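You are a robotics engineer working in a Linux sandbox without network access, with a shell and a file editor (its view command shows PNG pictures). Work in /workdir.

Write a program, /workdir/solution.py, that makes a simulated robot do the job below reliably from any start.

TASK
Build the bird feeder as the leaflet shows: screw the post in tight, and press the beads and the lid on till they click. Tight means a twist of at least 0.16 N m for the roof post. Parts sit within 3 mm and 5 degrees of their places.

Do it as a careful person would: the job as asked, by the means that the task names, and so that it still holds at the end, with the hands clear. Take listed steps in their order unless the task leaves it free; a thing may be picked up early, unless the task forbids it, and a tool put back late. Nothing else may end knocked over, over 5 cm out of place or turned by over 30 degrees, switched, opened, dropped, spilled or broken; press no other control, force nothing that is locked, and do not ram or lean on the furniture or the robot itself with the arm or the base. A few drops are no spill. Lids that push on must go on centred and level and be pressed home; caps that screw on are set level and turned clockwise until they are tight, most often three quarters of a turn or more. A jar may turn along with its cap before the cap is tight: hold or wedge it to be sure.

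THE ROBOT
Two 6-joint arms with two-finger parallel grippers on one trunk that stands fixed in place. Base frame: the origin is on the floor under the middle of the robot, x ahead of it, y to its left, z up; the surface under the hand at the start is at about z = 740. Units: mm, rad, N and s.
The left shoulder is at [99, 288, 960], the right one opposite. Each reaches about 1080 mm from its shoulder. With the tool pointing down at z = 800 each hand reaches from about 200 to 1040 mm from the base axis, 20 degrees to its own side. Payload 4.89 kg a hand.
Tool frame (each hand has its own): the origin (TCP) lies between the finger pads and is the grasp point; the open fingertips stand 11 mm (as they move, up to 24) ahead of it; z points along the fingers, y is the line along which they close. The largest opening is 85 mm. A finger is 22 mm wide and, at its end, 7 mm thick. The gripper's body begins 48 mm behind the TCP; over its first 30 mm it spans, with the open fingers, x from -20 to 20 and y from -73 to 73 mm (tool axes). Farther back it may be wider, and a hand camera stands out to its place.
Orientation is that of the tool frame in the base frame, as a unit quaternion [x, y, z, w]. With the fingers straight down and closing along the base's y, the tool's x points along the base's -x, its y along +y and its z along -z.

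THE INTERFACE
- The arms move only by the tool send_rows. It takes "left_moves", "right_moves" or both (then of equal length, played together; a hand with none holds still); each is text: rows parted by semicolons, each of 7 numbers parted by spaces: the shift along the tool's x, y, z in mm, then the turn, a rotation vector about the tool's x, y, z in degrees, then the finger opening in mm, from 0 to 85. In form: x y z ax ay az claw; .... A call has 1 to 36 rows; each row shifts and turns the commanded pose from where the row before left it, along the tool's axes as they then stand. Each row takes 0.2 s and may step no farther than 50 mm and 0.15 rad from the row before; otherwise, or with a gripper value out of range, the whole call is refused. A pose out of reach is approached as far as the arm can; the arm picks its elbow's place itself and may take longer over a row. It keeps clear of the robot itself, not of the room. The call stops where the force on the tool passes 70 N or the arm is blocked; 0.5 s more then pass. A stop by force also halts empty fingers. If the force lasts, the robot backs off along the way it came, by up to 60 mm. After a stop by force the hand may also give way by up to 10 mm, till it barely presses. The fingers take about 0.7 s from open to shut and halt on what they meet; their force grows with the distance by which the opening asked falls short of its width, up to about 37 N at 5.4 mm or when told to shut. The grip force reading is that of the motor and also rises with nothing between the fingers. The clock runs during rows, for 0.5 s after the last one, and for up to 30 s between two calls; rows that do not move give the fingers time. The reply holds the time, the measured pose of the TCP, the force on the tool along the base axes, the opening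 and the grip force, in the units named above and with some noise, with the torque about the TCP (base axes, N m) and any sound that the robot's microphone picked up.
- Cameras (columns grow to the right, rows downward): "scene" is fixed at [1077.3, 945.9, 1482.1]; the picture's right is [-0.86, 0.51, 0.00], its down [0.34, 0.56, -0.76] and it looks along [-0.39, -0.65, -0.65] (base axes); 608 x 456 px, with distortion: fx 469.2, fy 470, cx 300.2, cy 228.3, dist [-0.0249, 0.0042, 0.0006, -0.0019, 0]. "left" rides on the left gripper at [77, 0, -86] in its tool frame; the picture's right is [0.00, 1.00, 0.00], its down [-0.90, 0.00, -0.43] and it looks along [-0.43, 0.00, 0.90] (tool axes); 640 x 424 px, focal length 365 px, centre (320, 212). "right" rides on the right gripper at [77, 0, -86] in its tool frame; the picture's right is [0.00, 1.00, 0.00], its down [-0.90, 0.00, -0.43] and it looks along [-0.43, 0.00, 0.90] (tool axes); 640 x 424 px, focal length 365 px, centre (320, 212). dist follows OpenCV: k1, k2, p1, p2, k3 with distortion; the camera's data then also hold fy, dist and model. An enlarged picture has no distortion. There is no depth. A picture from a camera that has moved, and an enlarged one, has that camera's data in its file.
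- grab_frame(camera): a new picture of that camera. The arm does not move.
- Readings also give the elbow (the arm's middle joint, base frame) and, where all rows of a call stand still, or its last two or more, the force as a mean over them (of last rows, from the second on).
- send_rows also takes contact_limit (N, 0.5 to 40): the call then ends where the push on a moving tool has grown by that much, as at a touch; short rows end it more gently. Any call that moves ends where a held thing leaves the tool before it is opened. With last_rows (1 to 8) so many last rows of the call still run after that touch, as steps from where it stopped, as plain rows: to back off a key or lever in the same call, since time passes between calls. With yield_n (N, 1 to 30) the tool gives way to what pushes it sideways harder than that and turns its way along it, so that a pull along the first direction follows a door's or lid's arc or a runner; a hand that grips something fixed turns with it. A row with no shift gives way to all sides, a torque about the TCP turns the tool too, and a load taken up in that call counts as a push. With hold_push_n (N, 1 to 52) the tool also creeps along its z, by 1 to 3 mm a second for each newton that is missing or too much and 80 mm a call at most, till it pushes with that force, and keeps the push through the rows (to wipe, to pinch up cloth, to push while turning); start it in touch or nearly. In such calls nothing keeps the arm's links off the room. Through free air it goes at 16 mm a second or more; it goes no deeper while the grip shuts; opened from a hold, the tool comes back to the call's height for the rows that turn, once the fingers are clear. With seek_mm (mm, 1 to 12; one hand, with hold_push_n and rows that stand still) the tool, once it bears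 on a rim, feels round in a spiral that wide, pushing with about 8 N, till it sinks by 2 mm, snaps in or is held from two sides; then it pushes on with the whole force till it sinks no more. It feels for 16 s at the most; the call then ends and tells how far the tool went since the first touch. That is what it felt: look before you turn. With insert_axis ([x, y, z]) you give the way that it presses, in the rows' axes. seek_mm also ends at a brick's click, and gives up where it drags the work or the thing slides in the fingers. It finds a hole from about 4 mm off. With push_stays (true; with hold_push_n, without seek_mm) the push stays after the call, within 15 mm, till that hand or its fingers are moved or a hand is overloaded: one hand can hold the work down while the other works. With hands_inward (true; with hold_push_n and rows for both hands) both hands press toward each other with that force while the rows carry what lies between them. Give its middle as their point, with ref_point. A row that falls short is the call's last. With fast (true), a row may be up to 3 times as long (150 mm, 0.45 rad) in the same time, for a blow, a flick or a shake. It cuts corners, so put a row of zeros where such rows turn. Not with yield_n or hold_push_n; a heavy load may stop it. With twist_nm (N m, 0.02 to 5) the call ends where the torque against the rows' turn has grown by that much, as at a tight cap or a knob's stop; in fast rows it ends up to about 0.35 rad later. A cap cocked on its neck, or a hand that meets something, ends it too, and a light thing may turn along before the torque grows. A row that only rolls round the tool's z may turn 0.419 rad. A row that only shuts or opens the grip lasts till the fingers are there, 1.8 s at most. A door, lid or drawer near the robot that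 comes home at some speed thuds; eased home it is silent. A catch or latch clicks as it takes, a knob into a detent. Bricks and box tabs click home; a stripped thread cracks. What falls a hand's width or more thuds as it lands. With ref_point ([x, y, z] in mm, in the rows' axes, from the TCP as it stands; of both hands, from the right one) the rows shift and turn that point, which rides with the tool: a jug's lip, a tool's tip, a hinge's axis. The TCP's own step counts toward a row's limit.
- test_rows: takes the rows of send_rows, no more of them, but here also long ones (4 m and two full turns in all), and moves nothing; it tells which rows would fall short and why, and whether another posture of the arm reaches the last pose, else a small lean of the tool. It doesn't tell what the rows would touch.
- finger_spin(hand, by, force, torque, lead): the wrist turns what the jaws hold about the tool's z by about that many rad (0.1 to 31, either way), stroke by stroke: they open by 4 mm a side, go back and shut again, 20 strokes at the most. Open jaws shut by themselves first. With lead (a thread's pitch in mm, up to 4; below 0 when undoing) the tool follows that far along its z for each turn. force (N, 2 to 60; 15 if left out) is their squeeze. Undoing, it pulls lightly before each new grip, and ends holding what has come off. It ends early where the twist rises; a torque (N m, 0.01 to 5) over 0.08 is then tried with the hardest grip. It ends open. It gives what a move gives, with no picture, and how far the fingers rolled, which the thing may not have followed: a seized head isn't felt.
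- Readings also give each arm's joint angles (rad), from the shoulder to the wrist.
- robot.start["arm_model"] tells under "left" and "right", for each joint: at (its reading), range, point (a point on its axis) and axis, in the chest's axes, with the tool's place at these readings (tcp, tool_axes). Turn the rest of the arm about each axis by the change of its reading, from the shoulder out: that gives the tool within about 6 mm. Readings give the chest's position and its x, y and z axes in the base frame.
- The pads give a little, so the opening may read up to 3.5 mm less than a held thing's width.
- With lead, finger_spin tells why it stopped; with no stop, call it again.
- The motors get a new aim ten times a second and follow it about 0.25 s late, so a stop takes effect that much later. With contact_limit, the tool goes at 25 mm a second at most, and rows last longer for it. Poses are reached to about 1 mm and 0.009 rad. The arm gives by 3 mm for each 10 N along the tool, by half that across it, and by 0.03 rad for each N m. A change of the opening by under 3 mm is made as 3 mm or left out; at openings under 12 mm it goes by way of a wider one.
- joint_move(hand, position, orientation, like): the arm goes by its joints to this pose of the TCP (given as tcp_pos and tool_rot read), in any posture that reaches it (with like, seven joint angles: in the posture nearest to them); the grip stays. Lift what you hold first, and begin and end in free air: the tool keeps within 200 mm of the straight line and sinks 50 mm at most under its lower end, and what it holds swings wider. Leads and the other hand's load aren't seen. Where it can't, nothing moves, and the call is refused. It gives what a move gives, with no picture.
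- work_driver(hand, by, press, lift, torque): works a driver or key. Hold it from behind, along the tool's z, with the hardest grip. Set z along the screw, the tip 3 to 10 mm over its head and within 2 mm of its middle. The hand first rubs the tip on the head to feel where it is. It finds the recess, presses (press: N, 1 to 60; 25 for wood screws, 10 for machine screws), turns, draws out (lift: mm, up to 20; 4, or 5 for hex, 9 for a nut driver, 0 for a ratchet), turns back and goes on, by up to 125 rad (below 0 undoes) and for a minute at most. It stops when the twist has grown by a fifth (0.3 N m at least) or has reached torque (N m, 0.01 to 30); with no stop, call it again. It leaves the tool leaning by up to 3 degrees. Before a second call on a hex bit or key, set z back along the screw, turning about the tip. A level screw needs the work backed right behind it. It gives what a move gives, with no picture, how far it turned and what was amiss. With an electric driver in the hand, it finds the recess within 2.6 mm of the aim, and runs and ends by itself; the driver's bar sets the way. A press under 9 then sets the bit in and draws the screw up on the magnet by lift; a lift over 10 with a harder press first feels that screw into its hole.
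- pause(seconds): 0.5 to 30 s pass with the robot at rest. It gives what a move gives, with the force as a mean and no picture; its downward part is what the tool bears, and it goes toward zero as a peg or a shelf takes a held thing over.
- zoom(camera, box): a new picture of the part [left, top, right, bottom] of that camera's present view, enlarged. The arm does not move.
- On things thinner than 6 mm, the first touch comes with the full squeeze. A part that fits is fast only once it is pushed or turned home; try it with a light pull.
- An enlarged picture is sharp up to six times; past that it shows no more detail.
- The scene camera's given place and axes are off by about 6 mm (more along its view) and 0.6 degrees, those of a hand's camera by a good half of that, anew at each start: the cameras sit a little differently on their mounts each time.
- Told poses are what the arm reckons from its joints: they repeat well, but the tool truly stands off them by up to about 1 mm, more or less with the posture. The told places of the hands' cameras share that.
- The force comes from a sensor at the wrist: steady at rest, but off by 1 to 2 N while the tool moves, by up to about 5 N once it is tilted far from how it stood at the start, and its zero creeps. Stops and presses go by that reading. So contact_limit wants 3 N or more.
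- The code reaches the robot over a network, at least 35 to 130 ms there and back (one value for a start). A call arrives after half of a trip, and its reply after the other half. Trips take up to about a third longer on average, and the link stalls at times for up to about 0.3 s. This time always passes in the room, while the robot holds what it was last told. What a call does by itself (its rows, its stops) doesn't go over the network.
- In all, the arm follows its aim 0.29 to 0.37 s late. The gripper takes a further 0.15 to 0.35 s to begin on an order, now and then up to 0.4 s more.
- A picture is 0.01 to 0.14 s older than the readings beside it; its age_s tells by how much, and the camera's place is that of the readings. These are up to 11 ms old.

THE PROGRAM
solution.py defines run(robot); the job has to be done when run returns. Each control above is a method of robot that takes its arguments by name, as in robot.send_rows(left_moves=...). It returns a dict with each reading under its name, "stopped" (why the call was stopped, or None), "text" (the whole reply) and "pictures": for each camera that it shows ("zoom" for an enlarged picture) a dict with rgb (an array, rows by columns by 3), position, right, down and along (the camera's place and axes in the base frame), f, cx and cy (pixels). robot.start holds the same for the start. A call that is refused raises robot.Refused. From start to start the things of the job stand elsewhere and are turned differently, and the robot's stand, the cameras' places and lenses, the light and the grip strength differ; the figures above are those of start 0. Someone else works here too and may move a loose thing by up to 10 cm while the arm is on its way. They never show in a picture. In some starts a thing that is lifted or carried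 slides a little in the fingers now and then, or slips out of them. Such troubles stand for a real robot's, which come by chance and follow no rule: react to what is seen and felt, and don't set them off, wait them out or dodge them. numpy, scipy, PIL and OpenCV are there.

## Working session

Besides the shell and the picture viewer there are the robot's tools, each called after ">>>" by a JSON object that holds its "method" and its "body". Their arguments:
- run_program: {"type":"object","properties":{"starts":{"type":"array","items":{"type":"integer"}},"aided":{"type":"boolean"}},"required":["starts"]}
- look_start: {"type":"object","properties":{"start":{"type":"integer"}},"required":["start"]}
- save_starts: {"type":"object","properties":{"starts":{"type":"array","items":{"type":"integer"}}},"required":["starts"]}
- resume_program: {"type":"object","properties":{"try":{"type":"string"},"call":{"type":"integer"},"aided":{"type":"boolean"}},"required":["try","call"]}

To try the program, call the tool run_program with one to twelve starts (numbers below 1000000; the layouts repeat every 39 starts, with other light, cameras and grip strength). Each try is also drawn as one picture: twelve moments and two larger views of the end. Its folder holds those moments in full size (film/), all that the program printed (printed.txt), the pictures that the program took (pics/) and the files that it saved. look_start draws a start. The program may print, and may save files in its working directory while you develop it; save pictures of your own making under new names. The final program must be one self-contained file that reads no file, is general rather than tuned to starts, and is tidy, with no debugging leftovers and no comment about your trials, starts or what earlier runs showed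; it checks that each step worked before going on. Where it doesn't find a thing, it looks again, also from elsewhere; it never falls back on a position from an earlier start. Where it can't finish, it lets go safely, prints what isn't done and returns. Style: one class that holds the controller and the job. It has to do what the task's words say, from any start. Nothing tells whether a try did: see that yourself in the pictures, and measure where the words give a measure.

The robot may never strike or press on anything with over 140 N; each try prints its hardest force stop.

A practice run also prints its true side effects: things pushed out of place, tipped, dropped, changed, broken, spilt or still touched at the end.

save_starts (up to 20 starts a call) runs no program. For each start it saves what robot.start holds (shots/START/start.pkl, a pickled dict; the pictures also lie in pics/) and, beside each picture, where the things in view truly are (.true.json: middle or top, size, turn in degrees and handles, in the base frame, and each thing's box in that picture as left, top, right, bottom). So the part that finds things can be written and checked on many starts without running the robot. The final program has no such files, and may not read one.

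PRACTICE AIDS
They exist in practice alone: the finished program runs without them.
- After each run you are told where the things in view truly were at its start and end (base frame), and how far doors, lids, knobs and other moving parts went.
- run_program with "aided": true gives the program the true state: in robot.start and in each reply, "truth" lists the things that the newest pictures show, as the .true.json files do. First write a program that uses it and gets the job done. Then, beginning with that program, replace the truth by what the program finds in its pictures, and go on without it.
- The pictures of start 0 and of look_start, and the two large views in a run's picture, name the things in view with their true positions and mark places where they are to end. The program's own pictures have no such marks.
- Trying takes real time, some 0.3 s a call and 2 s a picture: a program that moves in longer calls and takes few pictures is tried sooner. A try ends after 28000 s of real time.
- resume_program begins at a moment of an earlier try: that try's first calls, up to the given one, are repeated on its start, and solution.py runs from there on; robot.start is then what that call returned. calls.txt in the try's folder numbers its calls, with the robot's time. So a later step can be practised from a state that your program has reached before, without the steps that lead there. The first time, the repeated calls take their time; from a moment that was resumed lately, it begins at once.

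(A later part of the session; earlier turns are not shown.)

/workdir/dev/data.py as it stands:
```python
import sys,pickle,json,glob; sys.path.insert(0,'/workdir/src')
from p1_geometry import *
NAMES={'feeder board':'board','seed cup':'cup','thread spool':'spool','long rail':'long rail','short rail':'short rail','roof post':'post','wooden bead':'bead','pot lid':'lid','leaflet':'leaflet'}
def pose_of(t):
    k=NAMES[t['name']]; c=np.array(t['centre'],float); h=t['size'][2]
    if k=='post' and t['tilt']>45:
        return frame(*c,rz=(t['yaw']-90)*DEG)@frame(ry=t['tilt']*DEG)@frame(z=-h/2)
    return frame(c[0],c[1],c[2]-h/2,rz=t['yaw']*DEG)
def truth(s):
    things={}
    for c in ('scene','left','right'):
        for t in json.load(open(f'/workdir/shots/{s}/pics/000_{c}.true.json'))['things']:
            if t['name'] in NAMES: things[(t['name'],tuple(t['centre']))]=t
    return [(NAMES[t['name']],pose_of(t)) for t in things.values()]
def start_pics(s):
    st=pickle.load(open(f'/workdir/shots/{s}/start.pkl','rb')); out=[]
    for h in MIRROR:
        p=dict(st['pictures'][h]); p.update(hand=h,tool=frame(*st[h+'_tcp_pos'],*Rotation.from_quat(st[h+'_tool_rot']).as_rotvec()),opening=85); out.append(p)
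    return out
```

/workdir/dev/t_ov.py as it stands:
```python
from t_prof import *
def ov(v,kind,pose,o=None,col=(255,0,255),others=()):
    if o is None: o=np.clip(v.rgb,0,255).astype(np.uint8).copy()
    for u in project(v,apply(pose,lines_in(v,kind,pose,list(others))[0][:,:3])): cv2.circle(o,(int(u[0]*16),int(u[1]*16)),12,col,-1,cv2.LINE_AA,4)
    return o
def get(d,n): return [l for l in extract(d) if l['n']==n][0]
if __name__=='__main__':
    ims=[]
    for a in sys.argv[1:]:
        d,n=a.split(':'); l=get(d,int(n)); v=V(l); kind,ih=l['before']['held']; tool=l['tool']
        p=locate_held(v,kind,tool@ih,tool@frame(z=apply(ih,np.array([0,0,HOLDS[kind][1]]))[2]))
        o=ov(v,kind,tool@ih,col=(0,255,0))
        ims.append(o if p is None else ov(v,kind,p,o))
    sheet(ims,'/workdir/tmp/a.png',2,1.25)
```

```bash
cd /workdir; cat src/p3_job.py
```

```text
# ---------------------------------------------------------------- the job

class BirdFeeder:
    """The controller of both arms, its picture of the table, and the job itself."""

    def __init__(self, robot):
        self.robot = robot
        self.now = dict(robot.start)
        self.white = {hand: white_balance(robot.start["pictures"][hand]["rgb"]) for hand in MIRROR}
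        self.mount = {hand: np.zeros(7) for hand in MIRROR}
        self.opening = {hand: 85 for hand in MIRROR}
        self.calibrated, self.parked = set(), set()
        self.hand = self.main = "left"
        self.things = []
        self.board = self.leaflet = self.held = None
        self.cloud, self.wide_views = np.zeros((0, 3)), []
        self.worktop, self.last_missed = np.zeros((0, 2)), None
        self.overview, self.dropped = None, False
        self.heard = ""

    # ------------------------------------------------------------ moving

    def reading(self, name):
        return np.array(self.now[f"{self.hand}_{name}"])

    @property
    def tool(self):
        return frame(*self.reading("tcp_pos"), *Rotation.from_quat(self.reading("tool_rot")).as_rotvec())

    def send(self, poses, **options):
        """Takes the tool through the poses. False if something stopped it."""
        rows = []
        for before, after in zip([self.tool] + poses, poses):
            step = inverse(before) @ after
            numbers = *step[:3, 3], *turn_of(step) / DEG, self.opening[self.hand]
            rows.append(" ".join(f"{number:.3f}" for number in numbers))
        for first in range(0, len(rows), 36):
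            moves = {f"{self.hand}_moves": ";".join(rows[first:first + 36])}
            self.now.update(self.robot.send_rows(**moves, **options))
            self.heard += " ".join(line for line in self.now["text"].splitlines()
                                   if line.startswith("heard"))
            if self.now["stopped"]:
                if "left the tool" in self.now["stopped"]:
                    self.lose_held()
                return False
        return True

    def move(self, goal, step=40.0, **options):
        return self.send(straight(self.tool, goal, step) + [goal], **options)

    def fingers(self, opening):
        self.opening[self.hand] = opening
        self.send([self.tool])

    def settle(self, goal):
        """Ends within a fraction of a mm of goal. The joints stick, so each try comes from above."""
        for _ in range(4):
            above = raised(goal, 6)
            self.send(straight(self.tool, above, 20) + straight(above, goal, 3) + [goal])
            error = inverse(goal) @ self.tool
            if distance(goal, self.tool) < 0.4 and np.linalg.norm(turn_of(error)) < 0.5 * DEG:
                return

    def lower(self, by, step=1.0, force=4.0):
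        """Goes straight down by so many mm at most. True if it has touched something."""
        return not self.move(raised(self.tool, -by), step, contact_limit=force)

    def rise(self, by):
        """Goes straight up, as far as the arm reaches."""
        while by > 0 and joints_for(self.hand, raised(self.tool, by)) is None:
            by -= 5
        self.move(raised(self.tool, max(by, 3)), 25)

    def others(self, *left_out):
        return [thing for thing in self.things if not among(thing, left_out)]

    def room(self, hand, tool, opening, ignored=None, within=15.0):
        """The gaps round the gripper and the arm at this tool pose, or None if out of reach."""
        joints = joints_for(hand, tool)
        if joints is None:
            return None
        obstacles = [column for thing in self.others(ignored, self.held) for column in thing.columns]
        gripper, arm = apply(tool, skin("gripper", int(opening))), arm_at(hand, joints)[1]
        body = gripper[skin("gripper", int(opening))[:, 2] < -30]
        return np.r_[gaps(gripper, obstacles, within), gaps(arm, obstacles, within + 60) - 60,
                     min(body[:, 2].min() - TABLE - 5, arm[:, 2].min() - TABLE - 70, within)]

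    def elbow_room(self, tool):
        """The least gap round the arm and what it holds."""
        found = self.room(self.hand, tool, self.reading("opening"), within=25.0)
        if found is None:
            return -np.inf
        if self.held is None:
            return min(found.min(), tool[2, 3] - TABLE - 25)
        load = apply(tool @ self.held.in_hand, skin(self.held.kind))
        obstacles = [column for thing in self.others(self.held) for column in thing.columns]
        return min(found.min(), gaps(load, obstacles, 25.0).min(), load[:, 2].min() - TABLE)

    def detours(self, goal):
        """The ways on the plan, each as its turning points, that keep a load least over the
        board, where it would be hard to pick up if it fell. The straight one comes last."""
        board, start = self.board.pose, self.tool[:3, 3]
        x, y, _ = np.clip(apply(inverse(board), goal[:3, 3]), -85, 85)
        turns = apply(board, np.vstack([block((-150, 150), (-120, y, 120), [0]),
                                        block([x], (-120, 120), [0])]))[:, :2]

        def risk(way):
            ends = [start[:2], *way, goal[:2, 3]]
            points = np.vstack([np.linspace(a, b, 30) for a, b in zip(ends, ends[1:])])
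            over = np.abs((points - board[:2, 3]) @ board[:2, :2]) < [130, 100]
            steps = np.linalg.norm(np.diff(points, axis=0), axis=1)
            return steps @ (1 + 5 * over.all(1)[1:]) + 40 * len(way)

        ways = sorted((way for count in (0, 1, 2) for way in permutations(turns, count)), key=risk)
        return ways[:min([len(way) for way in ways].index(0), 8)] + [()]

    def crossing(self, start, end, turns):
        """Level poses from start to end by way of the turning points; None if out of reach."""
        stops = [start]
        if turns:
            direct = [start] + by_joints(self.hand, start, end)
            lengths = np.cumsum(np.linalg.norm(
                np.diff([start[:2, 3], *turns, end[:2, 3]], axis=0), axis=1))
            for turn, length in zip(turns, lengths):
                stops.append(direct[int(length / lengths[-1] * (len(direct) - 1))].copy())
                stops[-1][:3, 3] = *turn, end[2, 3]
        if any(joints_for(self.hand, stop) is None for stop in stops):
            return None
        return [pose for a, b in zip(stops, stops[1:] + [end])
                for pose in by_joints(self.hand, a, b) + [b]]

    def route(self, goal):
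        """A clear way to goal: up, across by the joints, and down. None if there is none."""
        hand, start = self.hand, self.tool
        spare = np.clip(min(self.elbow_room(start), self.elbow_room(goal)) - 2, -5, 10)
        top = max(start[2, 3], goal[2, 3])
        for turns in [()] if self.held is None else self.detours(goal):
            lifts = product((0, 40), [0]) if turns else product((0, 40, 90, 150, 220, 300), (0, 120))
            for lift, inward in lifts:
                ends = [within_reach(hand, raised(pose, top + lift - pose[2, 3]), inward)
                        for pose in (start, goal)]
                across = None if ends[0] is None or ends[1] is None else self.crossing(*ends, turns)
                if across is None:
                    continue
                up, down = straight(start, ends[0], 40), straight(ends[1], goal, 40)
                if (all(self.elbow_room(pose) >= 18 for pose in halved([ends[0]] + across))
                        and all(self.elbow_room(pose) >= spare for pose in halved(up + down)[1:]
                                if min(distance(pose, start), distance(pose, goal)) > 1)):
                    return up + up[-1:] + across + down + [goal]
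        return None

    def travel(self, goal):
        way = self.route(goal)
        if way is None:
            return False
        self.parked.discard(self.hand)
        return self.send(way)

    def park(self):
        if self.hand not in self.parked:
            side = MIRROR[self.hand][1]
            if not self.travel(pointing((340, 420 * side, 1120), 0)):
                raise RuntimeError(f"the {self.hand} arm has no way back")
            self.parked.add(self.hand)

    def use(self, hand):
        """Goes on with this hand, the other one drawn back."""
        for self.hand in sorted(MIRROR, key=lambda name: name == hand):
            if self.hand != hand:
                self.park()

    # ------------------------------------------------------------ seeing

    def look(self, at=None, size=0.0):
        """The view from the hand, or that of a field so many mm wide round a point."""
        if at is None:
            picture = self.robot.grab_frame(camera=self.hand)["pictures"][self.hand]
        else:
            whole = imagined_view(self.tool, 0)
            half = PICTURE * np.clip(size / pixel_size(whole, at) / PICTURE[0], 0.25, 1) / 2
            middle = np.clip(project(whole, at), half, PICTURE - half)
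            box = [int(value) for value in (*(middle - half), *(middle + half))]
            picture = self.robot.zoom(camera=self.hand, box=box)["pictures"]["zoom"]
        return self.view_of(picture)

    def view_of(self, picture):
        return make_view(picture, self.tool, self.reading("opening"), self.white[self.hand],
                         self.mount[self.hand])

    def put(self, thing, pose):
        """Notes where a thing is. What is fitted to the board goes along with the board."""
        thing.pose, thing.columns = pose, columns(thing.kind, pose)
        if thing is self.board:
            for part in self.things:
                if part.seat is not None:
                    self.put(part, pose @ part.seat)

    def add(self, kind, pose, blur, view):
        thing = SimpleNamespace(kind=kind, blur=blur, seen_from=view.eye, seat=None, in_hand=None,
                                failures=0, moved=False, doubted=self.dropped)
        self.put(thing, pose)
        self.things.append(thing)
        return thing

    def forget(self, thing):
        self.things = self.others(thing)
        self.last_missed, self.overview = thing.pose[:2, 3], None

    def lose_held(self):
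        if self.held is not None:
            self.put(self.held, self.tool @ self.held.in_hand)
            self.forget(self.held)
            self.held, self.dropped = None, True

    def loose(self, kind=None):
        return [thing for thing in self.others(self.held) if thing.kind in STEPS
                and thing.seat is None and kind in (None, thing.kind)]

    def fitted(self, kind):
        return [thing for thing in self.things if thing.kind == kind and thing.seat is not None]

    def missing(self):
        """The kinds of which not all are accounted for."""
        return [kind for kind, count in [("board", 1)] + [(k, len(STEPS[k])) for k in STEPS]
                if sum(thing.kind == kind for thing in self.things) < count]

    def blur(self, view, pose):
        """About how far off a place that is read from this view may be."""
        return pixel_size(view, pose[:3, 3]) * (1 if self.hand in self.calibrated else 2)

    def follow(self, thing, view):
        """Looks for a known thing in a view: True if seen, False if gone, None if unclear."""
        others = self.others(thing)
        share = lines_in(view, thing.kind, thing.pose, others)[1]
        if share < (0.08 if thing is self.board else 0.4):
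            return None
        blur = self.blur(view, thing.pose)
        for slack in (2 + 3 * max(blur, thing.blur), 20):
            pose = locate(view, thing.kind, thing.pose, slack, others)
            if judge(view, thing.kind, pose, others)[1] > GOOD_FIT[thing.kind] * (slack + 80) / 100:
                if blur < 1.5 * thing.blur + 0.6 or distance(pose, thing.pose) > 4 * blur:
                    thing.blur = blur
                    self.put(thing, pose)
                return True
        return False if share > 0.7 and blur < 1.5 * thing.blur + 0.5 else None

    def covered(self, view, kind, pose):
        """Whether a known thing stands where this one would be, or in front of it."""
        others = self.others(self.board if kind == "board" else None)
        obstacles = [column for thing in others for column in thing.columns]
        return (any(behind(thing, middle_of(kind, pose), view.eye) for thing in others)
                or kind != "board" and gaps(apply(pose, skin(kind)), obstacles, 1).min() < -8)

    def observe(self, view):
        """Brings the picture of the table up to date. Returns the things that the view shows."""
        if self.held is not None:
            self.put(self.held, self.tool @ self.held.in_hand)
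        seen = []
        for thing in [self.board] * (self.board is not None) + self.loose():
            found = self.follow(thing, view)
            if found and not any(behind(other, middle_of(thing.kind, thing.pose), view.eye)
                                 for other in seen if other.kind == thing.kind):
                seen.append(thing)
            elif found is not None and thing is not self.board:
                self.forget(thing)
        wanted = {*self.missing(), *(thing.kind for thing in self.loose())}
        if not among(self.board, seen):
            wanted.add("board")
        for kind, poses, slack in guesses(view):
            if kind not in wanted or self.covered(view, kind, poses[0]):
                continue
            others = self.others(self.board if kind == "board" else None)
            poses = [locate(view, kind, pose, slack, others) for pose in poses]
            marks = [judge(view, kind, pose, others, 1.0) for pose in poses]
            best = int(np.argmax([score * min(share, 0.6) for share, score in marks]))
            pose, (share, score) = poses[best], marks[best]
            if share < 0.5 or score < GOOD_FIT[kind] or self.covered(view, kind, pose):
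                continue
            if kind != "board" or self.board is None:
                seen.append(self.add(kind, pose, self.blur(view, pose), view))
            else:
                ahead = self.board.pose[:3, 0]
                self.put(self.board, max(like_poses(kind, pose), key=lambda like: like[:3, 0] @ ahead))
                seen.append(self.board)
            if kind == "board":
                self.board = seen[-1]
                wanted.remove(kind)
        return seen

    def viewpoint(self, hand, target, away, turn=0.0, leans=(0, 10, 20, 30, 40), lowest=0.0):
        """A clear tool pose from which the camera sees target from so many mm away."""
        bearing = np.arctan2(*(target - ARM_BASE * MIRROR[hand])[1::-1])
        for lean, share in product(leans, (1, 0.75, 0.5, 0.25, 0)):
            tool = pointing(target, bearing + turn * share, lean * DEG)
            tool = tool @ frame(*(away * np.array([0.35, 0, -0.937]) - CAMERA[:3, 3]))
            found = self.room(hand, tool, 85, within=30.0)
            if found is not None and found.min() >= 25 and tool[2, 3] >= lowest:
                return tool
        return None

    def overlook(self, target, turn=0.0, away=480):
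        """Takes in the table round target from high up, with whichever hand can."""
        lowest = TABLE + (LEAFLET_HEIGHT + 50 if self.leaflet is None else 150)
        for hand, extra in product(sorted(MIRROR, key=lambda name: name != self.main), (0, 130)):
            tool = self.viewpoint(hand, target, away + extra, turn, (10, 20, 30), lowest)
            if tool is not None:
                self.use(hand)
                if self.travel(tool):
                    self.take_in(self.look())
                    return

    def take_in(self, view):
        """Observes a wide view, and uses it to place the leaflet while that is uncertain."""
        if self.leaflet is None or self.leaflet.blur > 0.25:
            view.landmarks = landmarks(view)
            self.cloud = np.vstack([self.cloud] + [triangulate(old, view) for old in self.wide_views])
            self.wide_views.append(view)
            pose, share = fit_leaflet(self.cloud, self.wide_views)
            if pose is not None:
                self.things = self.others(self.leaflet)
                self.leaflet = self.add("leaflet", pose, 1 - share, view)
                for thing in self.loose():
                    if behind(self.leaflet, middle_of(thing.kind, thing.pose), thing.seen_from):
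                        self.things = self.others(thing)
        self.observe(view)
        self.overview = view

    def examine(self, kind, point, known=None):
        """Looks closely, from two sides, how a part lies near point, and notes it."""
        others, views = self.others(known), []
        self.use(self.main)
        self.opening[self.hand] = 85
        for turn, away in product((0, 90, -90, 45, -45, 135, -135), (190, 260)):
            tool = self.viewpoint(self.hand, point, away, turn * DEG, (15, 25, 0))
            eye = None if tool is None else (tool @ CAMERA)[:3, 3]
            if (len(views) < 2 and tool is not None
                    and all(unit(view.eye - point) @ unit(eye - point) < 0.88 for view in views)
                    and not any(behind(other, point + [0, 0, 8], eye) for other in self.others(known, self.board))
                    and self.travel(tool)):
                views.append(self.look(point, 70 + 2.2 * np.ptp(skin(kind), axis=0).max()))
        if not views:
            return False
        levels = {0} | {round(apply(thing.pose, pieces(thing.kind)[0])[:, 2].max() - TABLE)
                        for thing in others if thing.kind not in ("post", "lid", "leaflet", "bead")
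                        and gaps(np.array([[*point[:2], TABLE]]), thing.columns, 30).min() < 20}
        score, pose = identify(views, kind, point, levels, others)[0]
        if score < GOOD_FIT[kind]:
            return False
        known = known or self.add(kind, pose, 0.0, views[0])
        known.blur, known.doubted = 0.5, False
        self.put(known, pose)
        return True

    def find_fallen(self, kind):
        """Examines what the last wide view shows of this kind's colours that nothing explains."""
        view, self.overview = self.overview, None
        if view is None:
            return False
        points = [point for point in clues(view, kind) if not any(
            behind(thing, on_level(view, project(view, point), 0), view.eye)
            for thing in self.others(self.board))]
        middle = self.board.pose[:2, 3] if self.last_missed is None else self.last_missed
        points.sort(key=lambda point: np.linalg.norm(point[:2] - middle))
        return any(self.examine(kind, point) for point in points[:2]
                   if np.linalg.norm(point[:2] - middle) < 450)

    def search(self, done):
        """Looks over the table until done() holds: where a thing was last missed, then from one
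        known place to the next, and all that again from nearer by."""
        for turn, away in ((0, 480), (60 * DEG, 380), (-60 * DEG, 300)):
            visited = []
            while not done():
                spots = [middle_of(thing.kind, thing.pose)[:2] for thing in self.others(self.held)
                         if thing.kind not in ("leaflet", "bead")] + list(self.worktop)
                spots = np.array(spots or [(700, y) for y in (0, 300, -300)])
                if visited:
                    apart = np.linalg.norm(spots[:, None] - visited, axis=2).min(1)
                    if apart.max() < away / 3.5:
                        break
                    visited.append(spots[apart.argmax()])
                else:
                    visited.append(spots.mean(0) if self.last_missed is None else self.last_missed)
                self.overlook(np.r_[visited[-1], TABLE], turn, away)
        return done()

    def calibrate(self, thing):
        """Finds how the camera really sits on the hand, from views of one thing."""
        views = []
        for away, turn, lean in ((330, 0, 0), (200, -100, 0), (300, -60, 20), (190, 0, -15),
                                 (300, 60, 20), (200, 100, 0)):
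            tool = self.viewpoint(self.hand, middle_of(thing.kind, thing.pose), away, turn * DEG,
                                  range(lean, 41, 10))
            if tool is not None and self.travel(tool):
                view, before = self.look(), thing.pose
                if among(thing, self.observe(view)):
                    views.append(view)
                if distance(before, thing.pose) > 15 or not among(thing, self.things):
                    return False
        if len(views) < 3:
            return False
        doubt = [5, 5, 1, 0, 0, 0.03 * (thing.kind in BOXES)] + [4] * 3 + [0.007] * 3 + [0.003]
        pose, mount = refine(views, thing.kind, thing.pose, frame(*thing.pose[:3, 3]), doubt,
                             self.others(thing), (14, 10, 6, 4, 2, 2), self.mount[self.hand])
        if np.mean([judge(remount(view, mount), thing.kind, pose, self.others(thing))[1]
                    for view in views]) < GOOD_FIT[thing.kind]:
            return False
        self.mount[self.hand] = mount
        self.calibrated.add(self.hand)
        self.put(thing, raised(pose, thing.pose[2, 3] - pose[2, 3]))
        return True

    def get_bearings(self):
        """Finds the board, the leaflet and the parts, and chooses the hand that builds."""
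        for self.hand in MIRROR:
            self.take_in(self.view_of(self.robot.start["pictures"][self.hand]))
        if not self.search(lambda: self.board is not None):
            raise RuntimeError("the board is not to be seen")
        middle = self.board.pose[:3, 3]
        self.main = min(MIRROR, key=lambda hand: np.hypot(*(middle - ARM_BASE * MIRROR[hand])[:2]))
        for turn in (-30, 30, 0, -60, 60):
            if self.leaflet is None:
                self.overlook(middle + 120 * unit(middle * [1, 1, 0]), turn * DEG)
            elif self.leaflet.blur > 0.25:
                self.overlook(apply(self.leaflet.pose, np.array([0, 2 * turn, 0])), turn * DEG)
        for _ in range(4):
            self.search(lambda: not self.missing())
            self.worktop = np.vstack([apply(thing.pose, skin(thing.kind))[:, :2] for thing in self.things
                                      if thing.kind in BOXES or thing.kind in ("cup", "spool", "bead")])
            self.use(self.main)
            if self.calibrate(self.board):
                return
            self.overlook(self.board.pose[:3, 3])
        raise RuntimeError("the camera could not be calibrated on the board")
```

```bash
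cd /workdir; cat src/p4_work.py
```

```text
    # ------------------------------------------------------------ planning

    def strain(self, hand, tool, opening, part, lift):
        """How awkward it is to come down to a tool pose from lift mm above; inf if it can't be."""
        if joints_for(hand, raised(tool, lift)) is None:
            return np.inf
        found = self.room(hand, tool, opening, part)
        lowest = apply(tool, skin("gripper", int(opening - PLAY * (opening > 0))))[:, 2].min()
        if found is None or found.min() < 1.5 or lowest < TABLE + 0.3:
            return np.inf
        joints = joints_for(hand, tool)
        return 4 * ((1 - found / 15) ** 2).sum() + 0.15 * abs(joints[5]) + 2 * max(0.8 - joints[2], 0)

    def easiest(self, hand, part, poses, hold):
        """(strain, pose) of the best among the part's poses and their likes, held like this."""
        options = []
        for pose in poses:
            on_board = pose[2, 3] > TABLE + 5 and upright(pose)
            lift = TABLE + ENTRY[part.kind][0] + 15 - pose[2, 3] if on_board else HOVER
            options += [(self.strain(hand, like @ hold, HOLDS[part.kind][0] + PLAY, part, lift), like)
                        for like in like_poses(part.kind, pose)]
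        return min(options, key=lambda option: option[0], default=(np.inf, None))

    def plan(self, hand, part, targets, holds):
        """The best way to take a part for one of the targets, as (its pose, the hold), or None."""
        least, best = np.inf, None
        for cost, hold in holds:
            if cost < least:
                strain, pose = self.easiest(hand, part, [part.pose], hold)
                if cost + strain < least:
                    cost += strain + self.easiest(hand, part, targets, hold)[0]
                    if cost < least:
                        least, best = cost, (pose, hold)
        return best

    def free_seats(self, kind):
        seats = [frame(x, y, z, rz=heading) for x, y, z, heading in STEPS[kind]]
        return [self.board.pose @ seat for seat in seats
                if all(distance(seat, part.seat) > 5 for part in self.fitted(kind))]

    def free_spots(self, part, hand):
        """Open places among the parts' own, which this hand and the main one reach with ease."""
        known = self.worktop
        planes = faces(known)
        spots = np.array(list(product(*(np.arange(axis.min(), axis.max(), 20) for axis in known.T))))
        spots = spots[(spots @ planes[:, :2].T + planes[:, 2]).max(1) < -25]
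        obstacles = [column for thing in self.others(part) for column in thing.columns]
        size = np.hypot(*skin(part.kind)[:, :2].T).max()
        costs = np.array([size + 70 - gaps(np.array([[*spot, TABLE]]), obstacles, size + 70).min()
                          for spot in spots]) * 4
        costs += 0.2 * np.linalg.norm(spots - part.pose[:2, 3], axis=1)
        for name in {hand, self.main}:
            reach = np.linalg.norm(spots - (ARM_BASE * MIRROR[name])[:2], axis=1)
            costs += np.maximum(np.abs(reach - 650) - 130, 0)
        chosen = []
        for spot in spots[np.argsort(costs)]:
            if len(chosen) < 8 and all(np.linalg.norm(spot - other) > 50 for other in chosen):
                chosen.append(spot)
        return chosen

    def open_poses(self, part, poses):
        obstacles = [column for thing in self.others(part) for column in thing.columns]
        return [pose for pose in poses
                if gaps(apply(pose, skin(part.kind)), obstacles, 15).min() >= 12]

    # ------------------------------------------------------------ taking and holding

    def still_held(self):
        """Whether the part is still between the fingers. If not, its place is unknown."""
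        if self.held is not None and abs(self.reading("opening") - HOLDS[self.held.kind][0]) > 5:
            self.lose_held()
        return self.held is not None

    def fetch(self, hand, part, targets, holds):
        """Picks a part up. None if this hand has no way to, else whether it now holds it."""
        width, chosen = HOLDS[part.kind][0], None
        for _ in range(4):
            if chosen is None:
                chosen = self.plan(hand, part, targets(), holds)
                if chosen is None:
                    return None
                self.put(part, chosen[0])
                self.use(hand)
                if hand not in self.calibrated and not self.calibrate(part):
                    return False
            self.opening[hand] = width + PLAY
            hover = raised(part.pose @ chosen[1], HOVER)
            if not self.travel(hover):
                return False
            if not among(part, self.observe(self.look())):
                self.forget(part)
                return False
            if on_side(part.pose) and part.pose[:3, 2] @ chosen[0][:3, 2] < 0:
                chosen = None
                continue
            goal = part.pose @ chosen[1]
            if self.strain(hand, goal, width + PLAY, part, HOVER) == np.inf:
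                chosen = None
            elif distance(goal, hover) < 15:
                break
        else:
            return False
        near = raised(goal, 35)
        self.send(straight(self.tool, near, 20) + straight(near, goal, 4) + [goal], contact_limit=6)
        if self.tool[2, 3] > goal[2, 3] + 3:
            self.rise(HOVER)
            return False
        in_hand = inverse(self.tool) @ part.pose
        self.fingers(0)
        self.held, part.in_hand = part, inverse(chosen[1])
        part.in_hand[[0, 2], 3] = in_hand[[0, 2], 3]
        if self.still_held():
            self.rise(HOVER)
            if self.still_held():
                return True
        self.fingers(width + PLAY)
        self.rise(HOVER)
        return False

    def measure_hold(self):
        """Sees how the held part lies in the fingers."""
        part, tool = self.held, self.tool
        pose = tool @ part.in_hand
        width, height, _ = HOLDS[part.kind]
        small = part.kind in ("bead", "spool", "cup")
        view = self.look(middle_of(part.kind, pose), 3 * width) if small else self.look()
        grip = tool @ frame(z=apply(part.in_hand, np.array([0, 0, height]))[2])
        pose = locate_held(view, part.kind, pose, grip)
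        if pose is not None:
            part.in_hand = inverse(tool) @ pose
        return pose is not None

    def let_go(self, pose, lift):
        part, self.held = self.held, None
        self.put(part, pose)
        self.fingers(HOLDS[part.kind][0] + PLAY)
        self.rise(lift)

    def set_down(self, targets):
        """Stands the held part on the table at the best of the targets."""
        part = self.held
        for _ in range(3):
            strain, pose = self.easiest(self.hand, part, self.open_poses(part, targets),
                                        inverse(part.in_hand))
            if strain == np.inf:
                return False
            arrived = self.travel(raised(pose @ inverse(part.in_hand), HOVER))
            if not self.still_held():
                return False
            self.measure_hold()
            self.observe(self.look())
            if arrived and self.open_poses(part, [pose]):
                self.settle(raised(pose @ inverse(part.in_hand), 6))
                self.lower(14, force=3)
                self.let_go(pose, HOVER + 20)
                self.observe(self.look())
                part.doubted = self.dropped
                return True
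        return False

    def rearrange(self, part):
        """Stands a part up, or brings it to an open place. None if neither hand has a way to."""
        kind, standing = part.kind, upright(part.pose)
        hands = sorted(MIRROR, key=lambda name: name != self.main)
        for stand, hand in product((True,) if standing else (True, False), hands):
            spots = self.free_spots(part, hand)
            if stand:
                headings = np.arange(0, 180, 30) * DEG if kind in BOXES else (0,)
                targets = [resting(kind, spot, 0, turn) for spot, turn in product(spots, headings)]
                holds = grasps(kind, LEANS) if standing else side_grasps(kind, (45, 40, 50, 35, 55, 25))
            else:
                base = (ARM_BASE * MIRROR[self.main])[:2]
                targets = [resting(kind, spot, RESTS[kind][0], np.arctan2(*(spot - base)[::-1]) + turn * DEG)
                           for spot, turn in product(spots, (100, -100, 140, -140))]
                holds = (side_grasps(kind, (90, 75, 105, 60)) + end_grasps(kind) if on_side(part.pose)
                         else side_grasps(kind, (135, 130, 140, 125)))
            targets = self.open_poses(part, targets)
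            holding = self.fetch(hand, part, lambda: targets, holds)
            if holding is not None:
                part.moved = True
                return holding and self.set_down(targets)
        return None

    def make_way(self, part):
        """Where the main hand has no way with a part: looks again, then moves the part, then
        whatever stands nearest to it or to the board."""
        if not part.failures and upright(part.pose):
            for thing in (self.board, part):
                self.overlook(thing.pose[:3, 3], away=330)
            return False
        outlines = self.board.columns + part.columns
        near = sorted(self.loose(), key=lambda thing: gaps(apply(thing.pose, skin(thing.kind)),
                                                           outlines, 200).min())
        for thing in near[:5]:
            if not thing.moved or thing is part and not upright(part.pose):
                done = self.rearrange(thing)
                if done is not None:
                    return done
        return False

    # ------------------------------------------------------------ fitting

    def lookout(self, over):
        """The tool pose at or near this one that shows most of the board past the held part."""
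        part, options = self.held, []
        for back, side, up in sorted(product((0, 120, 240), (0, 90, -90, 160, -160, 230, -230),
                                             (0, 35, 70)), key=np.linalg.norm):
            tool = frame(*over[:3, 1] * side + np.cross([0, 0, back], over[:3, 1])) @ raised(over, up)
            cost = np.linalg.norm([back, side, up]) / 2000
            if options and max(options)[0] > 1.25 - cost:
                break
            if self.elbow_room(tool) > (18 if back or side else 0):
                self.put(part, tool @ part.in_hand)
                view = imagined_view(tool, self.reading("opening"))
                share = lines_in(view, "board", self.board.pose, self.others(self.board))[1]
                options.append((min(share, 0.25) + (share > 0.12) - cost, len(options), tool))
        return max(options)[2] if options else None

    def take_aim(self, seat, above):
        """Brings the held part over its seat, and measures both the part and the board."""
        part = self.held
        for _ in range(4):
            before = self.board.pose
            tool = self.lookout(raised(before @ seat @ inverse(part.in_hand), above))
            if tool is None:
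                return False
            arrived = self.travel(tool)
            if not self.still_held():
                return False
            measured = arrived and self.measure_hold()
            if not among(self.board, self.observe(self.look())):
                self.overlook(before[:3, 3], away=350)
            elif measured and np.abs(self.board.pose - before)[:2, 3].max() < 12:
                over = raised(self.board.pose @ seat @ inverse(part.in_hand), above)
                return distance(over, self.tool) < 20 or self.travel(over)
        return False

    def set_on(self, part):
        """Lowers the held part onto a free seat as far as it goes by itself. Returns that seat."""
        strain, pose = self.easiest(self.hand, part, self.free_seats(part.kind), inverse(part.in_hand))
        if strain == np.inf:
            return None
        seat = inverse(self.board.pose) @ pose
        entry, short = ENTRY[part.kind]
        drop = entry - seat[2, 3]
        for _ in range(4):
            if not self.take_aim(seat, drop + 12):
                return None
            goal = self.board.pose @ seat @ inverse(part.in_hand)
            self.settle(raised(goal, drop + 3))
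            heights = np.r_[drop + 2:drop - 4:-1, drop - 4:short + 7:-3, short + 5:short - 7:-1]
            for force in (4, 10, None):
                left = self.tool[2, 3] - goal[2, 3]
                if force is None:
                    self.send([self.tool] * 2, hold_push_n=10, seek_mm=4,
                              insert_axis=(-self.tool[2, :3]).tolist())
                elif self.send([raised(self.tool, height - left) for height in heights
                                if height < left], contact_limit=force):
                    break
                if not self.still_held():
                    return None
                if -5 < self.tool[2, 3] - goal[2, 3] - short < 2.5:
                    return seat
            self.rise(drop + 8 + goal[2, 3] - self.tool[2, 3])
        return None

    def twist(self, axis):
        """The torque on the tool about an upright axis; it grows against a clockwise turn."""
        lever = (self.tool[:3, 3] - axis[:3, 3]) / 1000
        return (self.reading("torque") + np.cross(lever, self.reading("ft_force")))[2]

    def bear_down(self, force):
        for _ in range(3):
            missing = force - self.reading("ft_force")[2]
            if missing > 2:
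                self.move(raised(self.tool, -0.35 * missing), 1.0)

    def swings(self, axis, step, limit):
        """Tool poses ever further round an upright axis, for as long as the arm can follow."""
        poses = []
        while len(poses) * abs(step) < limit:
            pose = shifted(self.tool, axis, [0, 0, 0, 0, 0, step * (len(poses) + 1)])
            found = self.room(self.hand, pose, 40)
            if found is None or found.min() < 4:
                break
            poses.append(pose)
        return poses

    def screw_in(self, post):
        """Turns the post clockwise till it is tight. A push keeps the board from turning along."""
        axis, level = frame(*middle_of("post", self.tool @ post.in_hand)), self.tool[2, 3]
        turned, zero = 0.0, self.twist(axis)
        while turned < 16 * np.pi and self.still_held():
            self.bear_down(8)
            stroke = self.swings(axis, -0.08, 2 * np.pi)[:-6] or [self.tool]
            if self.send([raised(pose, -0.08 * LEAD * k) for k, pose in enumerate(stroke)],
                         twist_nm=0.08):
                turned += 0.08 * max(len(stroke), 10)
            else:
                turned += 1
                self.bear_down(10)
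                for _ in range(14):
                    self.send(self.swings(axis, -2.5 * DEG, 2 * DEG) * 2 or [self.tool])
                    if self.twist(axis) - zero > TIGHT:
                        return True
            self.fingers(HOLDS["post"][0] + PLAY)
            self.move(raised(self.tool, level - min(turned * LEAD, 5) - self.tool[2, 3]))
            self.send(self.swings(axis, 0.13, 2 * np.pi) or [self.tool])
            zero = self.twist(axis)
            self.fingers(0)
        return False

    def press_home(self, part):
        """Presses on a part with the shut fingertips till it clicks."""
        top = apply(part.pose, np.array([0, 0, height_of(part.kind) + ENTRY[part.kind][1]]))
        tools = [(lean, pointing(top, yaw, lean) @ frame(x=-9.5 * (lean > 0), z=-fingertip(0)))
                 for lean, yaw in product(np.arange(0, 41, 10) * DEG, np.arange(-180, 180, 15) * DEG)]
        costs = [6 * lean + self.strain(self.hand, tool, 0, part, 30) for lean, tool in tools]
        if min(costs) == np.inf:
            return False
        on_board = inverse(self.board.pose) @ tools[int(np.argmin(costs))][1]
        for force in (24, 32, 40):
            self.travel(raised(self.board.pose @ on_board, 30))
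            self.fingers(0)
            self.observe(self.look())
            self.settle(raised(self.board.pose @ on_board, 4))
            self.lower(10 + 0.3 * force, force=force)
            self.rise(35)
            if "snap" in self.heard:
                return True
        return False

    def in_place(self, part):
        """Looks whether a part sits where it was fitted."""
        view = self.look()
        self.observe(view)
        others = self.others(part)
        pose = refine([view], part.kind, part.pose, frame(*middle_of(part.kind, part.pose)),
                      [2, 2, 1, 0, 0, 0.01 * (part.kind in BOXES)], others, (5, 3, 2))[0]
        share, score = judge(view, part.kind, pose, others)
        return share < 0.2 or (score > 0.8 * GOOD_FIT[part.kind] and distance(pose, part.pose) < 3)

    def mount_part(self, part):
        """Takes one part from the table to its seat. None if the main hand can't do that."""
        kind = part.kind
        if not upright(part.pose):
            return None
        holding = self.fetch(self.main, part, lambda: self.free_seats(kind), grasps(kind, LEANS))
        if not holding:
            return holding
        self.heard = ""
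        seat = self.set_on(part)
        if seat is None:
            return False
        if kind == "post" and not self.screw_in(part):
            self.let_go(self.board.pose @ seat, HOVER)
            raise RuntimeError("the post does not get tight")
        part.seat = seat
        self.let_go(self.board.pose @ seat, max(ENTRY[kind][0] - seat[2, 3] + 15, HOVER))
        if not self.in_place(part) or (kind in ("bead", "lid") and not self.press_home(part)):
            self.forget(part)
            return False
        return True

    def put_away(self):
        """Leaves whatever the hand still holds on the table."""
        if self.still_held():
            part = self.held
            self.put(part, self.tool @ part.in_hand)
            spots = self.free_spots(part, self.hand)
            turns = np.arange(0, 180, 30) * DEG if part.kind in BOXES else (0,)
            self.set_down([frame(*spot, TABLE, rz=turn) for spot, turn in product(spots, turns)])
        if self.still_held():
            self.lower(self.tool[2, 3] - TABLE, 4)
            self.fingers(self.reading("opening") + PLAY)
            self.lose_held()
            self.rise(HOVER)

    def do_step(self, kind):
        for _ in range(len(STEPS[kind]) + 12):
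            if not self.free_seats(kind):
                break
            if not self.search(lambda: kind not in self.missing() or self.find_fallen(kind)):
                raise RuntimeError(f"a {kind} is not to be seen")
            part = min(self.loose(kind), key=lambda p: (p.failures, distance(p.pose, self.board.pose)))
            if part.doubted:
                self.examine(kind, middle_of(kind, part.pose), part)
            done = self.mount_part(part)
            if not (self.make_way(part) if done is None else done):
                self.put_away()
                part.failures, part.doubted = part.failures + 1, True
        if self.free_seats(kind):
            raise RuntimeError(f"a {kind} could not be fitted")

    def build(self):
        try:
            self.get_bearings()
            for kind in STEPS:
                self.do_step(kind)
            self.park()
        except (RuntimeError, self.robot.Refused) as trouble:
            self.put_away()
            undone = [kind for kind in STEPS if len(self.fitted(kind)) < len(STEPS[kind])]
            print(f"Stopped: {trouble}. Not fitted: {', '.join(undone)}.")
        else:
            print("The bird feeder is built.")


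def run(robot):
    BirdFeeder(robot).build()
```

```bash
cd /workdir; cat build.py dev/harness.py dev/ed.py dev/drops.py dev/summ.py dev/replay.py dev/lg.sh; ls runs
```

```text
import sys
s=''.join(open(f'/workdir/src/{n}.py').read() for n in ('p1_geometry','p2_vision','p3_job','p4_work'))
open('/workdir/dev/feeder.py','w').write(s)
if 'final' not in sys.argv:
    s+='''

def run(robot):
    import sys; sys.path.insert(0,'/workdir/dev')
    import harness
    harness.instrument(globals(),robot)[1]()
'''
open('/workdir/solution.py','w').write(s)
import pickle, time, traceback, functools, os
import numpy as np
def fmt(v):
    if isinstance(v,np.ndarray) and v.shape==(4,4):
        t=np.degrees(np.arccos(np.clip(v[2,2],-1,1)))
        return '<%.1f %.1f %.1f y%.1f t%.1f>'%(*v[:3,3],np.degrees(np.arctan2(v[1,1],v[0,1]))-90,t)
    if isinstance(v,np.ndarray): return str(v.round(2).tolist()) if v.size<12 else 'arr'
    if hasattr(v,'kind'): return v.kind+fmt(v.pose)
    if isinstance(v,(list,tuple)): return '['+','.join(fmt(x) for x in v)+']' if len(v)<4 else '[%d]'%len(v)
    if isinstance(v,(float,np.floating)): return '%.2f'%v
    if hasattr(v,'camera'): return 'view'
    if callable(v): return 'f'
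    return str(v)
class Rec:
    def __init__(s,robot,log):
        s.r=robot; s.start=robot.start; s.Refused=robot.Refused; s.calls=[]; s.log=log
    def __getattr__(s,n):
        def f(**kw):
            r=getattr(s.r,n)(**kw); s.calls.append((n,kw,r))
            if 'time' in r and n=='send_rows':
                h='left' if 'left_moves' in kw else 'right'
                ex=[l for l in r['text'].split('\n') if not l.startswith(('left_','right_','chest','time')) and 'joints allow' not in l]
                s.log('#%d %s t%.0f n%d %s p%s F%s T%s o%.1f %s'%(len(s.calls),h[0],r['time'],kw[h+'_moves'].count(';')+1,{k:v for k,v in kw.items() if 'moves' not in k} or '',r[h+'_tcp_pos'],r[h+'_ft_force'],r[h+'_torque'][2],r[h+'_opening'],' | '.join(ex)[:400]))
            else: s.log('#%d %s'%(len(s.calls),n))
            return r
        return f
class Replay:
    class Refused(Exception): pass
        s.start,s.calls=pickle.load(open(path,'rb')); s.i=0
        p=path.replace('calls.pkl','resumed.pkl'); s.state=pickle.load(open(p,'rb')) if os.path.exists(p) else None
    def __getattr__(s,n):
        def f(**kw):
            if s.i>=len(s.calls): raise SystemExit('end of record')
            m,k,r=s.calls[s.i]; s.i+=1
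            if m!=n or set(k)!=set(kw): raise SystemExit('diverged at %d: %s %s'%(s.i,m,n))
            return r
        return f
TRACED='examine find_fallen get_bearings search overlook calibrate do_step mount_part fetch plan rearrange set_down set_on take_aim measure_hold screw_in press_home in_place put_away make_way lose_held add forget park'.split()
def instrument(G,robot,logname='log.txt',save=True):
    f=open(logname,'w'); depth=[0]
    def log(*a): print(' '*depth[0]+' '.join(map(str,a)),file=f,flush=True)
    C=G['BirdFeeder']; rec=Rec(robot,log)
    class D(C): pass
    def wrap(n):
        m=getattr(C,n)
        def g(self,*a,**k):
            log('>'+n,*[fmt(x) for x in a]); depth[0]+=1; t=time.process_time()
            before=self.held.in_hand.copy() if n=='measure_hold' else None
            try: r=m(self,*a,**k)
            finally: depth[0]-=1
            ex=''
            if n=='measure_hold':
                d=self.held.in_hand; ex='%s d%s rot%s'%(self.held.kind,(d[:3,3]-before[:3,3]).round(2).tolist(),np.degrees(G['turn_of'](d@np.linalg.inv(before))).round(1).tolist())
            if n=='calibrate': ex=fmt(self.mount[self.hand]*[1,1,1,57.3,57.3,57.3,100])+fmt(a[0])
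            if n=='examine' and r: ex=fmt(a[2] if len(a)>2 else self.things[-1])
            if n in('take_aim','in_place'): ex=fmt(self.board)
            if n=='get_bearings': ex='\n'.join([' ']+['   T '+fmt(t)+' %.2f'%t.blur for t in self.things])
            if n not in('add','forget','park','overlook'): log('<'+n,fmt(r),ex,'(%.1fs)'%(time.process_time()-t))
            return r
        setattr(D,n,g)
    for n in TRACED:
        if hasattr(C,n): wrap(n)
    L=[]
    def state(s): return dict(things=[(t.kind,t.pose.copy(),t.seat is not None,t is s.held) for t in s.things],held=s.held and (s.held.kind,s.held.in_hand.copy()))
    def view_of(s,p):
        import sys
        if L: L[-1]['after']=state(s)
        L.append(dict(n=len(rec.calls),picture=p,tool=s.tool,opening=s.reading('opening'),white=s.white[s.hand],mount=s.mount[s.hand].copy(),hand=s.hand,by=sys._getframe(2).f_code.co_name,before=state(s)))
        return C.view_of(s,p)
    D.view_of=view_of
    st=robot.state if isinstance(robot,Replay) else None
    if not isinstance(robot,Replay) and robot.start['time']>0:
        st=pickle.load(open('/workdir/tmp/resume.pkl','rb')); pickle.dump(st,open('resumed.pkl','wb'))
    if st:
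        import types
        rec.start=dict(robot.start,pictures={h:dict(rgb=np.zeros((9,9,3),np.uint8)) for h in('left','right')})
    job=D(rec); job.log=log
    if st: job.__dict__.update(st); job.get_bearings=lambda:None
    if os.path.exists('/workdir/dev/hook.py'): exec(open('/workdir/dev/hook.py').read(),dict(G,job=job,D=D,C=C,log=log,robot=rec))
    def go():
        try: job.build()
        except Exception: log(traceback.format_exc()); raise
        finally:
            log('END cpu %.0f'%time.process_time())
            if save:
                pickle.dump((robot.start,rec.calls),open('calls.pkl','wb'))
                L[-1]['after']=state(job)
                pickle.dump([{k:v for k,v in l.items() if k!='picture'} for l in L],open('states.pkl','wb'))
    return job,go
G,Vn,J,W=('/workdir/src/%s.py'%n for n in ('p1_geometry','p2_vision','p3_job','p4_work'))
def sub(f,a,b,n=1):
    s=open(f).read(); assert s.count(a)>=1,(f,a); open(f,'w').write(s.replace(a,b) if n==0 else s.replace(a,b,n))
def cut(f,a,b,new):
    s=open(f).read(); i=s.index(a); j=s.index(b,i); open(f,'w').write(s[:i]+new+s[j:])
from t_look import *
import glob
def true_pose(t):
    kind={'thread spool':'spool','wooden bead':'bead','seed cup':'cup'}[t['name']]
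    return kind,np.array(t['centre']),t['tilt'],t['yaw']
def cases():
    for d in sorted(glob.glob('/workdir/runs/022_*')):
        r=d.split('/')[-1]
        for n,kind,tr in pickle.load(open(d+'/truths.pkl','rb')):
            yield r,n,kind,get(r,n),[t for t in tr if t['name'] in('thread spool','wooden bead','seed cup')]
if __name__=='__main__':
    ims=[]; seen=set()
    for r,n,kind,l,T in cases():
        v=V(l)
        for t in T:
            k,c,tilt,yaw=true_pose(t)
            if (tilt>20 and not(k=='spool' and tilt>170)) and pixel_size(v,c)<0.8 and (r,k,tuple(c//20)) not in seen:
                u=project(v,c); h=int(45/pixel_size(v,c)*(1 if k=='cup' else .55))
                if min(u[0]-h,u[1]-h,640-u[0]-h,424-u[1]-h)<0: continue
                seen.add((r,k,tuple(c//20)))
                o=cv2.resize(np.clip(v.rgb,0,255).astype(np.uint8)[int(u[1])-h:int(u[1])+h,int(u[0])-h:int(u[0])+h],(250,250),interpolation=cv2.INTER_CUBIC)
                cv2.putText(o,f'{r[4:]} {n} t{tilt} y{yaw:.0f}',(2,14),0,.45,(255,255,255)); ims.append(o)
    while len(ims)%6: ims.append(ims[0]*0)
    cv2.imwrite('/workdir/tmp/a.png',np.vstack([np.hstack(ims[i:i+6]) for i in range(0,len(ims),6)])[...,::-1])
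import sys,re,glob
for d in sorted(sum((glob.glob(f'/workdir/runs/{a}*') for a in sys.argv[1:]),[])):
    L=open(d+'/log.txt').read().split('\n'); ev=[]; kind=''; n=''; lastT=''
    for l in L:
        s=l.strip()
        m=re.match(r'#(\d+)',s)
        if m: n=m.group(1)
        if s.startswith('>mount_part'): kind=s[12:].split('<')[0]
        m=re.search(r' T(-?[\d.]+) o',s)
        if m: lastT=m.group(1)
        if s.startswith('<screw_in'): ev.append(f'screw#{n} T{lastT} {s.split()[1]}')
        if 'left the tool' in s: ev.append(f'DROP {kind}#{n}')
        elif 'thud' in s or 'crack' in s: ev.append(f'NOISE#{n}')
        if 'seek_mm' in s:
            m=re.search(r'touch: (\[.*?\])',s); ev.append(f'seek {kind}#{n}'+(m.group(1).replace(' ','') if m else '')+('' if 'it sank' in s else ' '+s.split('hand): ')[-1][:40]))
        elif 'stopped in' in s and 'left the tool' not in s and 'changed by as much' not in s and 'twist' not in s and 'torque' not in s: ev.append(f'STOP#{n} '+s.split('hand): ')[-1][:40])
        m=re.match(r'<(fetch|take_aim|measure_hold|in_place|press_home|set_down|calibrate|search|set_on|screw_in) (False|None)',s)
        if m: ev.append(f'{m.group(1)}={m.group(2)} {kind}#{n}')
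        if s.startswith('>rearrange'): ev.append('rearr '+s[11:].split('<')[0]+'#'+n)
        if 'Traceback' in s: ev.append('CRASH')
    print(d.split('/')[-1],L[-2],'|','; '.join(ev),'|',open(d+'/printed.txt').read().strip()[:100])
import sys; sys.path.insert(0,'/workdir/dev')
import harness
G={}; exec(compile(open('/workdir/dev/feeder.py').read(),'/workdir/dev/feeder.py','exec'),G)
for d in sys.argv[1:]:
    r=harness.Replay(f'/workdir/runs/{d}/calls.pkl')
    job,go=harness.instrument(G,r,'/workdir/tmp/replay.txt',False)
    try: go(); print(d,'ended',r.i)
    except SystemExit as e: print(d,e)
#!/bin/bash
# usage: lg.sh run [from-pattern] : condensed log
f=/workdir/runs/$1/log.txt
awk -v p="$2" 'BEGIN{on=(p=="")} p!="" && $0~p {on=1} on' $f | grep -vE "^ *(>park|>search|<search True|>measure_hold|>in_place|>set_on|>take_aim|>plan|>fetch|#[0-9]+ (grab|zoom))" | sed -E 's/stopped in row ([0-9]+) \((left|right) hand\): /STOP\1 /; s/the force on the tool changed by as much as was asked.*/touch/; s/ \([0-9.]+s\)$//' | cut -c1-${W:-150}
001_start0
003_start17
004_start0
005_start0
006_start0
007_start0
008_start17
009_start17
010_start17
011_start17
012_start17
013_start17
014_start1
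014_start13
014_start14
014_start3
015_start17
016_start0
016_start14
016_start17
016_start3
017_start0
017_start14
017_start17
017_start3
018_start0
018_start1
018_start2
018_start8
019_start2
020_start2
021_start1
021_start10
021_start3
021_start4
021_start5
021_start6
021_start7
021_start9
022_start12
022_start15
022_start2
022_start7
```

```bash
cd /workdir; for f in runs/*/log.txt; do grep -B3 "left the tool" $f | grep -E "#[0-9]+ [lr] " | sed -E 's/F\[.*o([0-9.]+) /o\1 /' | cut -c1-110 | sed "s|^|$(echo $f | cut -d/ -f2) |" ; done; cat dev/t_look.py; cat dev/t_det.py | head -50
```

```text
017_start14    #158 r t423 n11 {'contact_limit': 6} p[691.2, 77.3, 792.8] o57.5 
017_start14    #159 r t425 n1  p[691.2, 77.2, 793.2] o47.6 
017_start14    #160 r t427 n4  p[691.1, 77.0, 847.7] o35.2 stopped in row 4 (right hand): the held thing left the tool; th
018_start0    #215 l t560 n12 {'contact_limit': 6} p[501.6, 2.9, 768.3] o28.0 
018_start0    #216 l t562 n1  p[501.6, 2.8, 768.3] o18.1 
018_start0    #217 l t563 n4  p[502.0, 2.8, 823.2] o0.0 stopped in row 4 (left hand): the held thing left the tool; the c
018_start0     #382 l t900 n21  p[529.7, 136.4, 858.2] o0.0 stopped in row 16 (left hand): the held thing left the tool; 
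018_start1    #401 l t841 n12 {'contact_limit': 6} p[821.5, 324.2, 768.1] o27.6 
018_start1    #402 l t843 n1  p[821.5, 324.2, 768.0] o17.9 
018_start1    #403 l t844 n4  p[821.6, 324.1, 824.0] o0.0 stopped in row 4 (left hand): the held thing left the tool; the
018_start1     #485 l t995 n17  p[798.7, 76.4, 931.4] o0.0 heard: thud | stopped in row 15 (left hand): the held thing le
018_start1     #493 l t1015 n7  p[794.8, 67.5, 885.7] o0.0 stopped in row 4 (left hand): the held thing left the tool; th
018_start8     #216 l t555 n18  p[551.8, -31.3, 975.5] o0.0 heard: thud | stopped in row 7 (left hand): the held thing le
018_start8    #274 l t673 n16  p[432.6, 53.5, 1062.0] o0.0 heard: thud, thud | stopped in row 9 (left hand): the held thi
018_start8      #527 l t1151 n16  p[558.9, 200.5, 1082.6] o0.0 heard: thud | stopped in row 16 (left hand): the held thin
019_start2     #173 l t895 n21  p[886.9, 373.6, 927.2] o0.0 stopped in row 4 (left hand): the held thing left the tool; t
022_start2  #105 l t247 n1  p[310.2, 2.2, 767.5] o21.6 
022_start2  #106 l t249 n4  p[310.2, 2.2, 821.8] o21.6 
022_start2 #107 l t251 n10  p[404.8, 102.6, 860.6] o0.0 stopped in row 7 (left hand): the held thing left the tool; the c
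from t_ov import *
def things(l,when="before"):
    T=[SimpleNamespace(kind=k,pose=p,fit=f,held=h,seat=None) for k,p,f,h in l[when]["things"]]
    B=[t for t in T if t.kind=="board"]
    for t in T:
        if t.fit: t.seat=inverse(B[0].pose)@t.pose
    return T
if __name__=='__main__':
    ims=[]
    for a in sys.argv[1:]:
        d,n=a.split(':'); l=get(d,int(n)); v=V(l); T=things(l); o=None
        if l['before']['held']:
            for t in T:
                if t.held: t.pose=l['tool']@l['before']['held'][1]
        for t in T:
            oth=[x for x in T if x is not t]
            o=ov(v,t.kind,t.pose,o,(0,255,0) if t.kind=='board' else (255,0,255),oth)
            sh,sc=judge(v,t.kind,t.pose,oth) if t.kind!='leaflet' else (0,0)
            if t.kind=='board': print(a,t.kind,'%.2f %.2f'%(sh,sc))
        ims.append(o)
    sheet(ims,'/workdir/tmp/a.png',2 if len(ims)<5 else 3,1.2 if len(ims)<5 else .9)
import time
from data import *
exec(open('/workdir/src/p2_vision.py').read())
from show import sheet
def overlay(v,items):
    im=np.clip(v.rgb,0,255).astype(np.uint8).copy()
    for k,pose,col,txt in items:
        L=lines_in(v,k,pose,[])[0]
        for u in project(v,apply(pose,L[:,:3])): cv2.circle(im,(int(u[0]*16),int(u[1]*16)),8,col,-1,cv2.LINE_AA,4)
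        u=project(v,pose[:3,3]); cv2.putText(im,txt,(int(u[0])+10,int(u[1])-10),0,.4,col,1)
    return im
if __name__=='__main__':
    good={};bad={};miss={};ims=[];t0=time.time();n=0
    for s in range(20):
        T=truth(s); pics=start_pics(s); W={p['hand']:white_balance(p['rgb']) for p in pics}
        for f in glob.glob(f'/workdir/runs/014_start{s}/pics.pkl'): pics+=pickle.load(open(f,'rb'))
        for ip,p in enumerate(pics):
            v=make_view(p,p['tool'],85,W[p['hand']],np.zeros(7)); items=[]; hit=set(); show=False; n+=1
            for k,poses,slack in guesses(v):
                r=[(judge(v,k,q,[]),q) for q in (locate(v,k,q,slack,[]) for q in poses)]
                (share,sc),q=max(r,key=lambda a:a[0][1]*min(a[0][0],.6))
                if share<.5: continue
                ok=[i for i,(kk,t) in enumerate(T) if kk==k and distance(t,q)<11]
                if k=='lid' or (k=='bead' and not ok and sc>.45 and sum(kk==k for kk,_ in T)<4): ok=[-1]
                (good if ok else bad).setdefault(k,[]).append((round(sc,2),s,ip)); hit|=set(ok)
                items.append((k,q,(0,255,0) if ok else (255,0,255),'%s %.2f'%(k[:2],sc)))
                if (not ok and sc>.35) or (ok and sc<.3): show=True
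            for i,(k,t) in enumerate(T):
                if i not in hit and k!='leaflet' and lines_in(v,k,t,[SimpleNamespace(kind=a,pose=b) for a,b in T if b is not t])[1]>.93:
                    miss.setdefault(k,[]).append((s,ip)); items.append((k,t,(255,0,0),'MISS')); show=True
            if show: ims.append(overlay(v,items)); cv2.putText(ims[-1],f'{s}/{ip}',(5,20),0,.7,(255,255,0),2)
    print('time/pic',(time.time()-t0)/n,len(ims))
    for k in good: print(k,len(good[k]),np.percentile([a[0] for a in good[k]],[0,5,20,50,90]).round(2),'bad',len(bad.get(k,[])),[(float(a),b,c) for a,b,c in sorted(bad.get(k,[]))[::-1][:4]],'miss',miss.get(k))
    o=int(sys.argv[1]) if len(sys.argv)>1 else 0
    sheet(ims[o:o+9],'/workdir/tmp/a.png',3)
```

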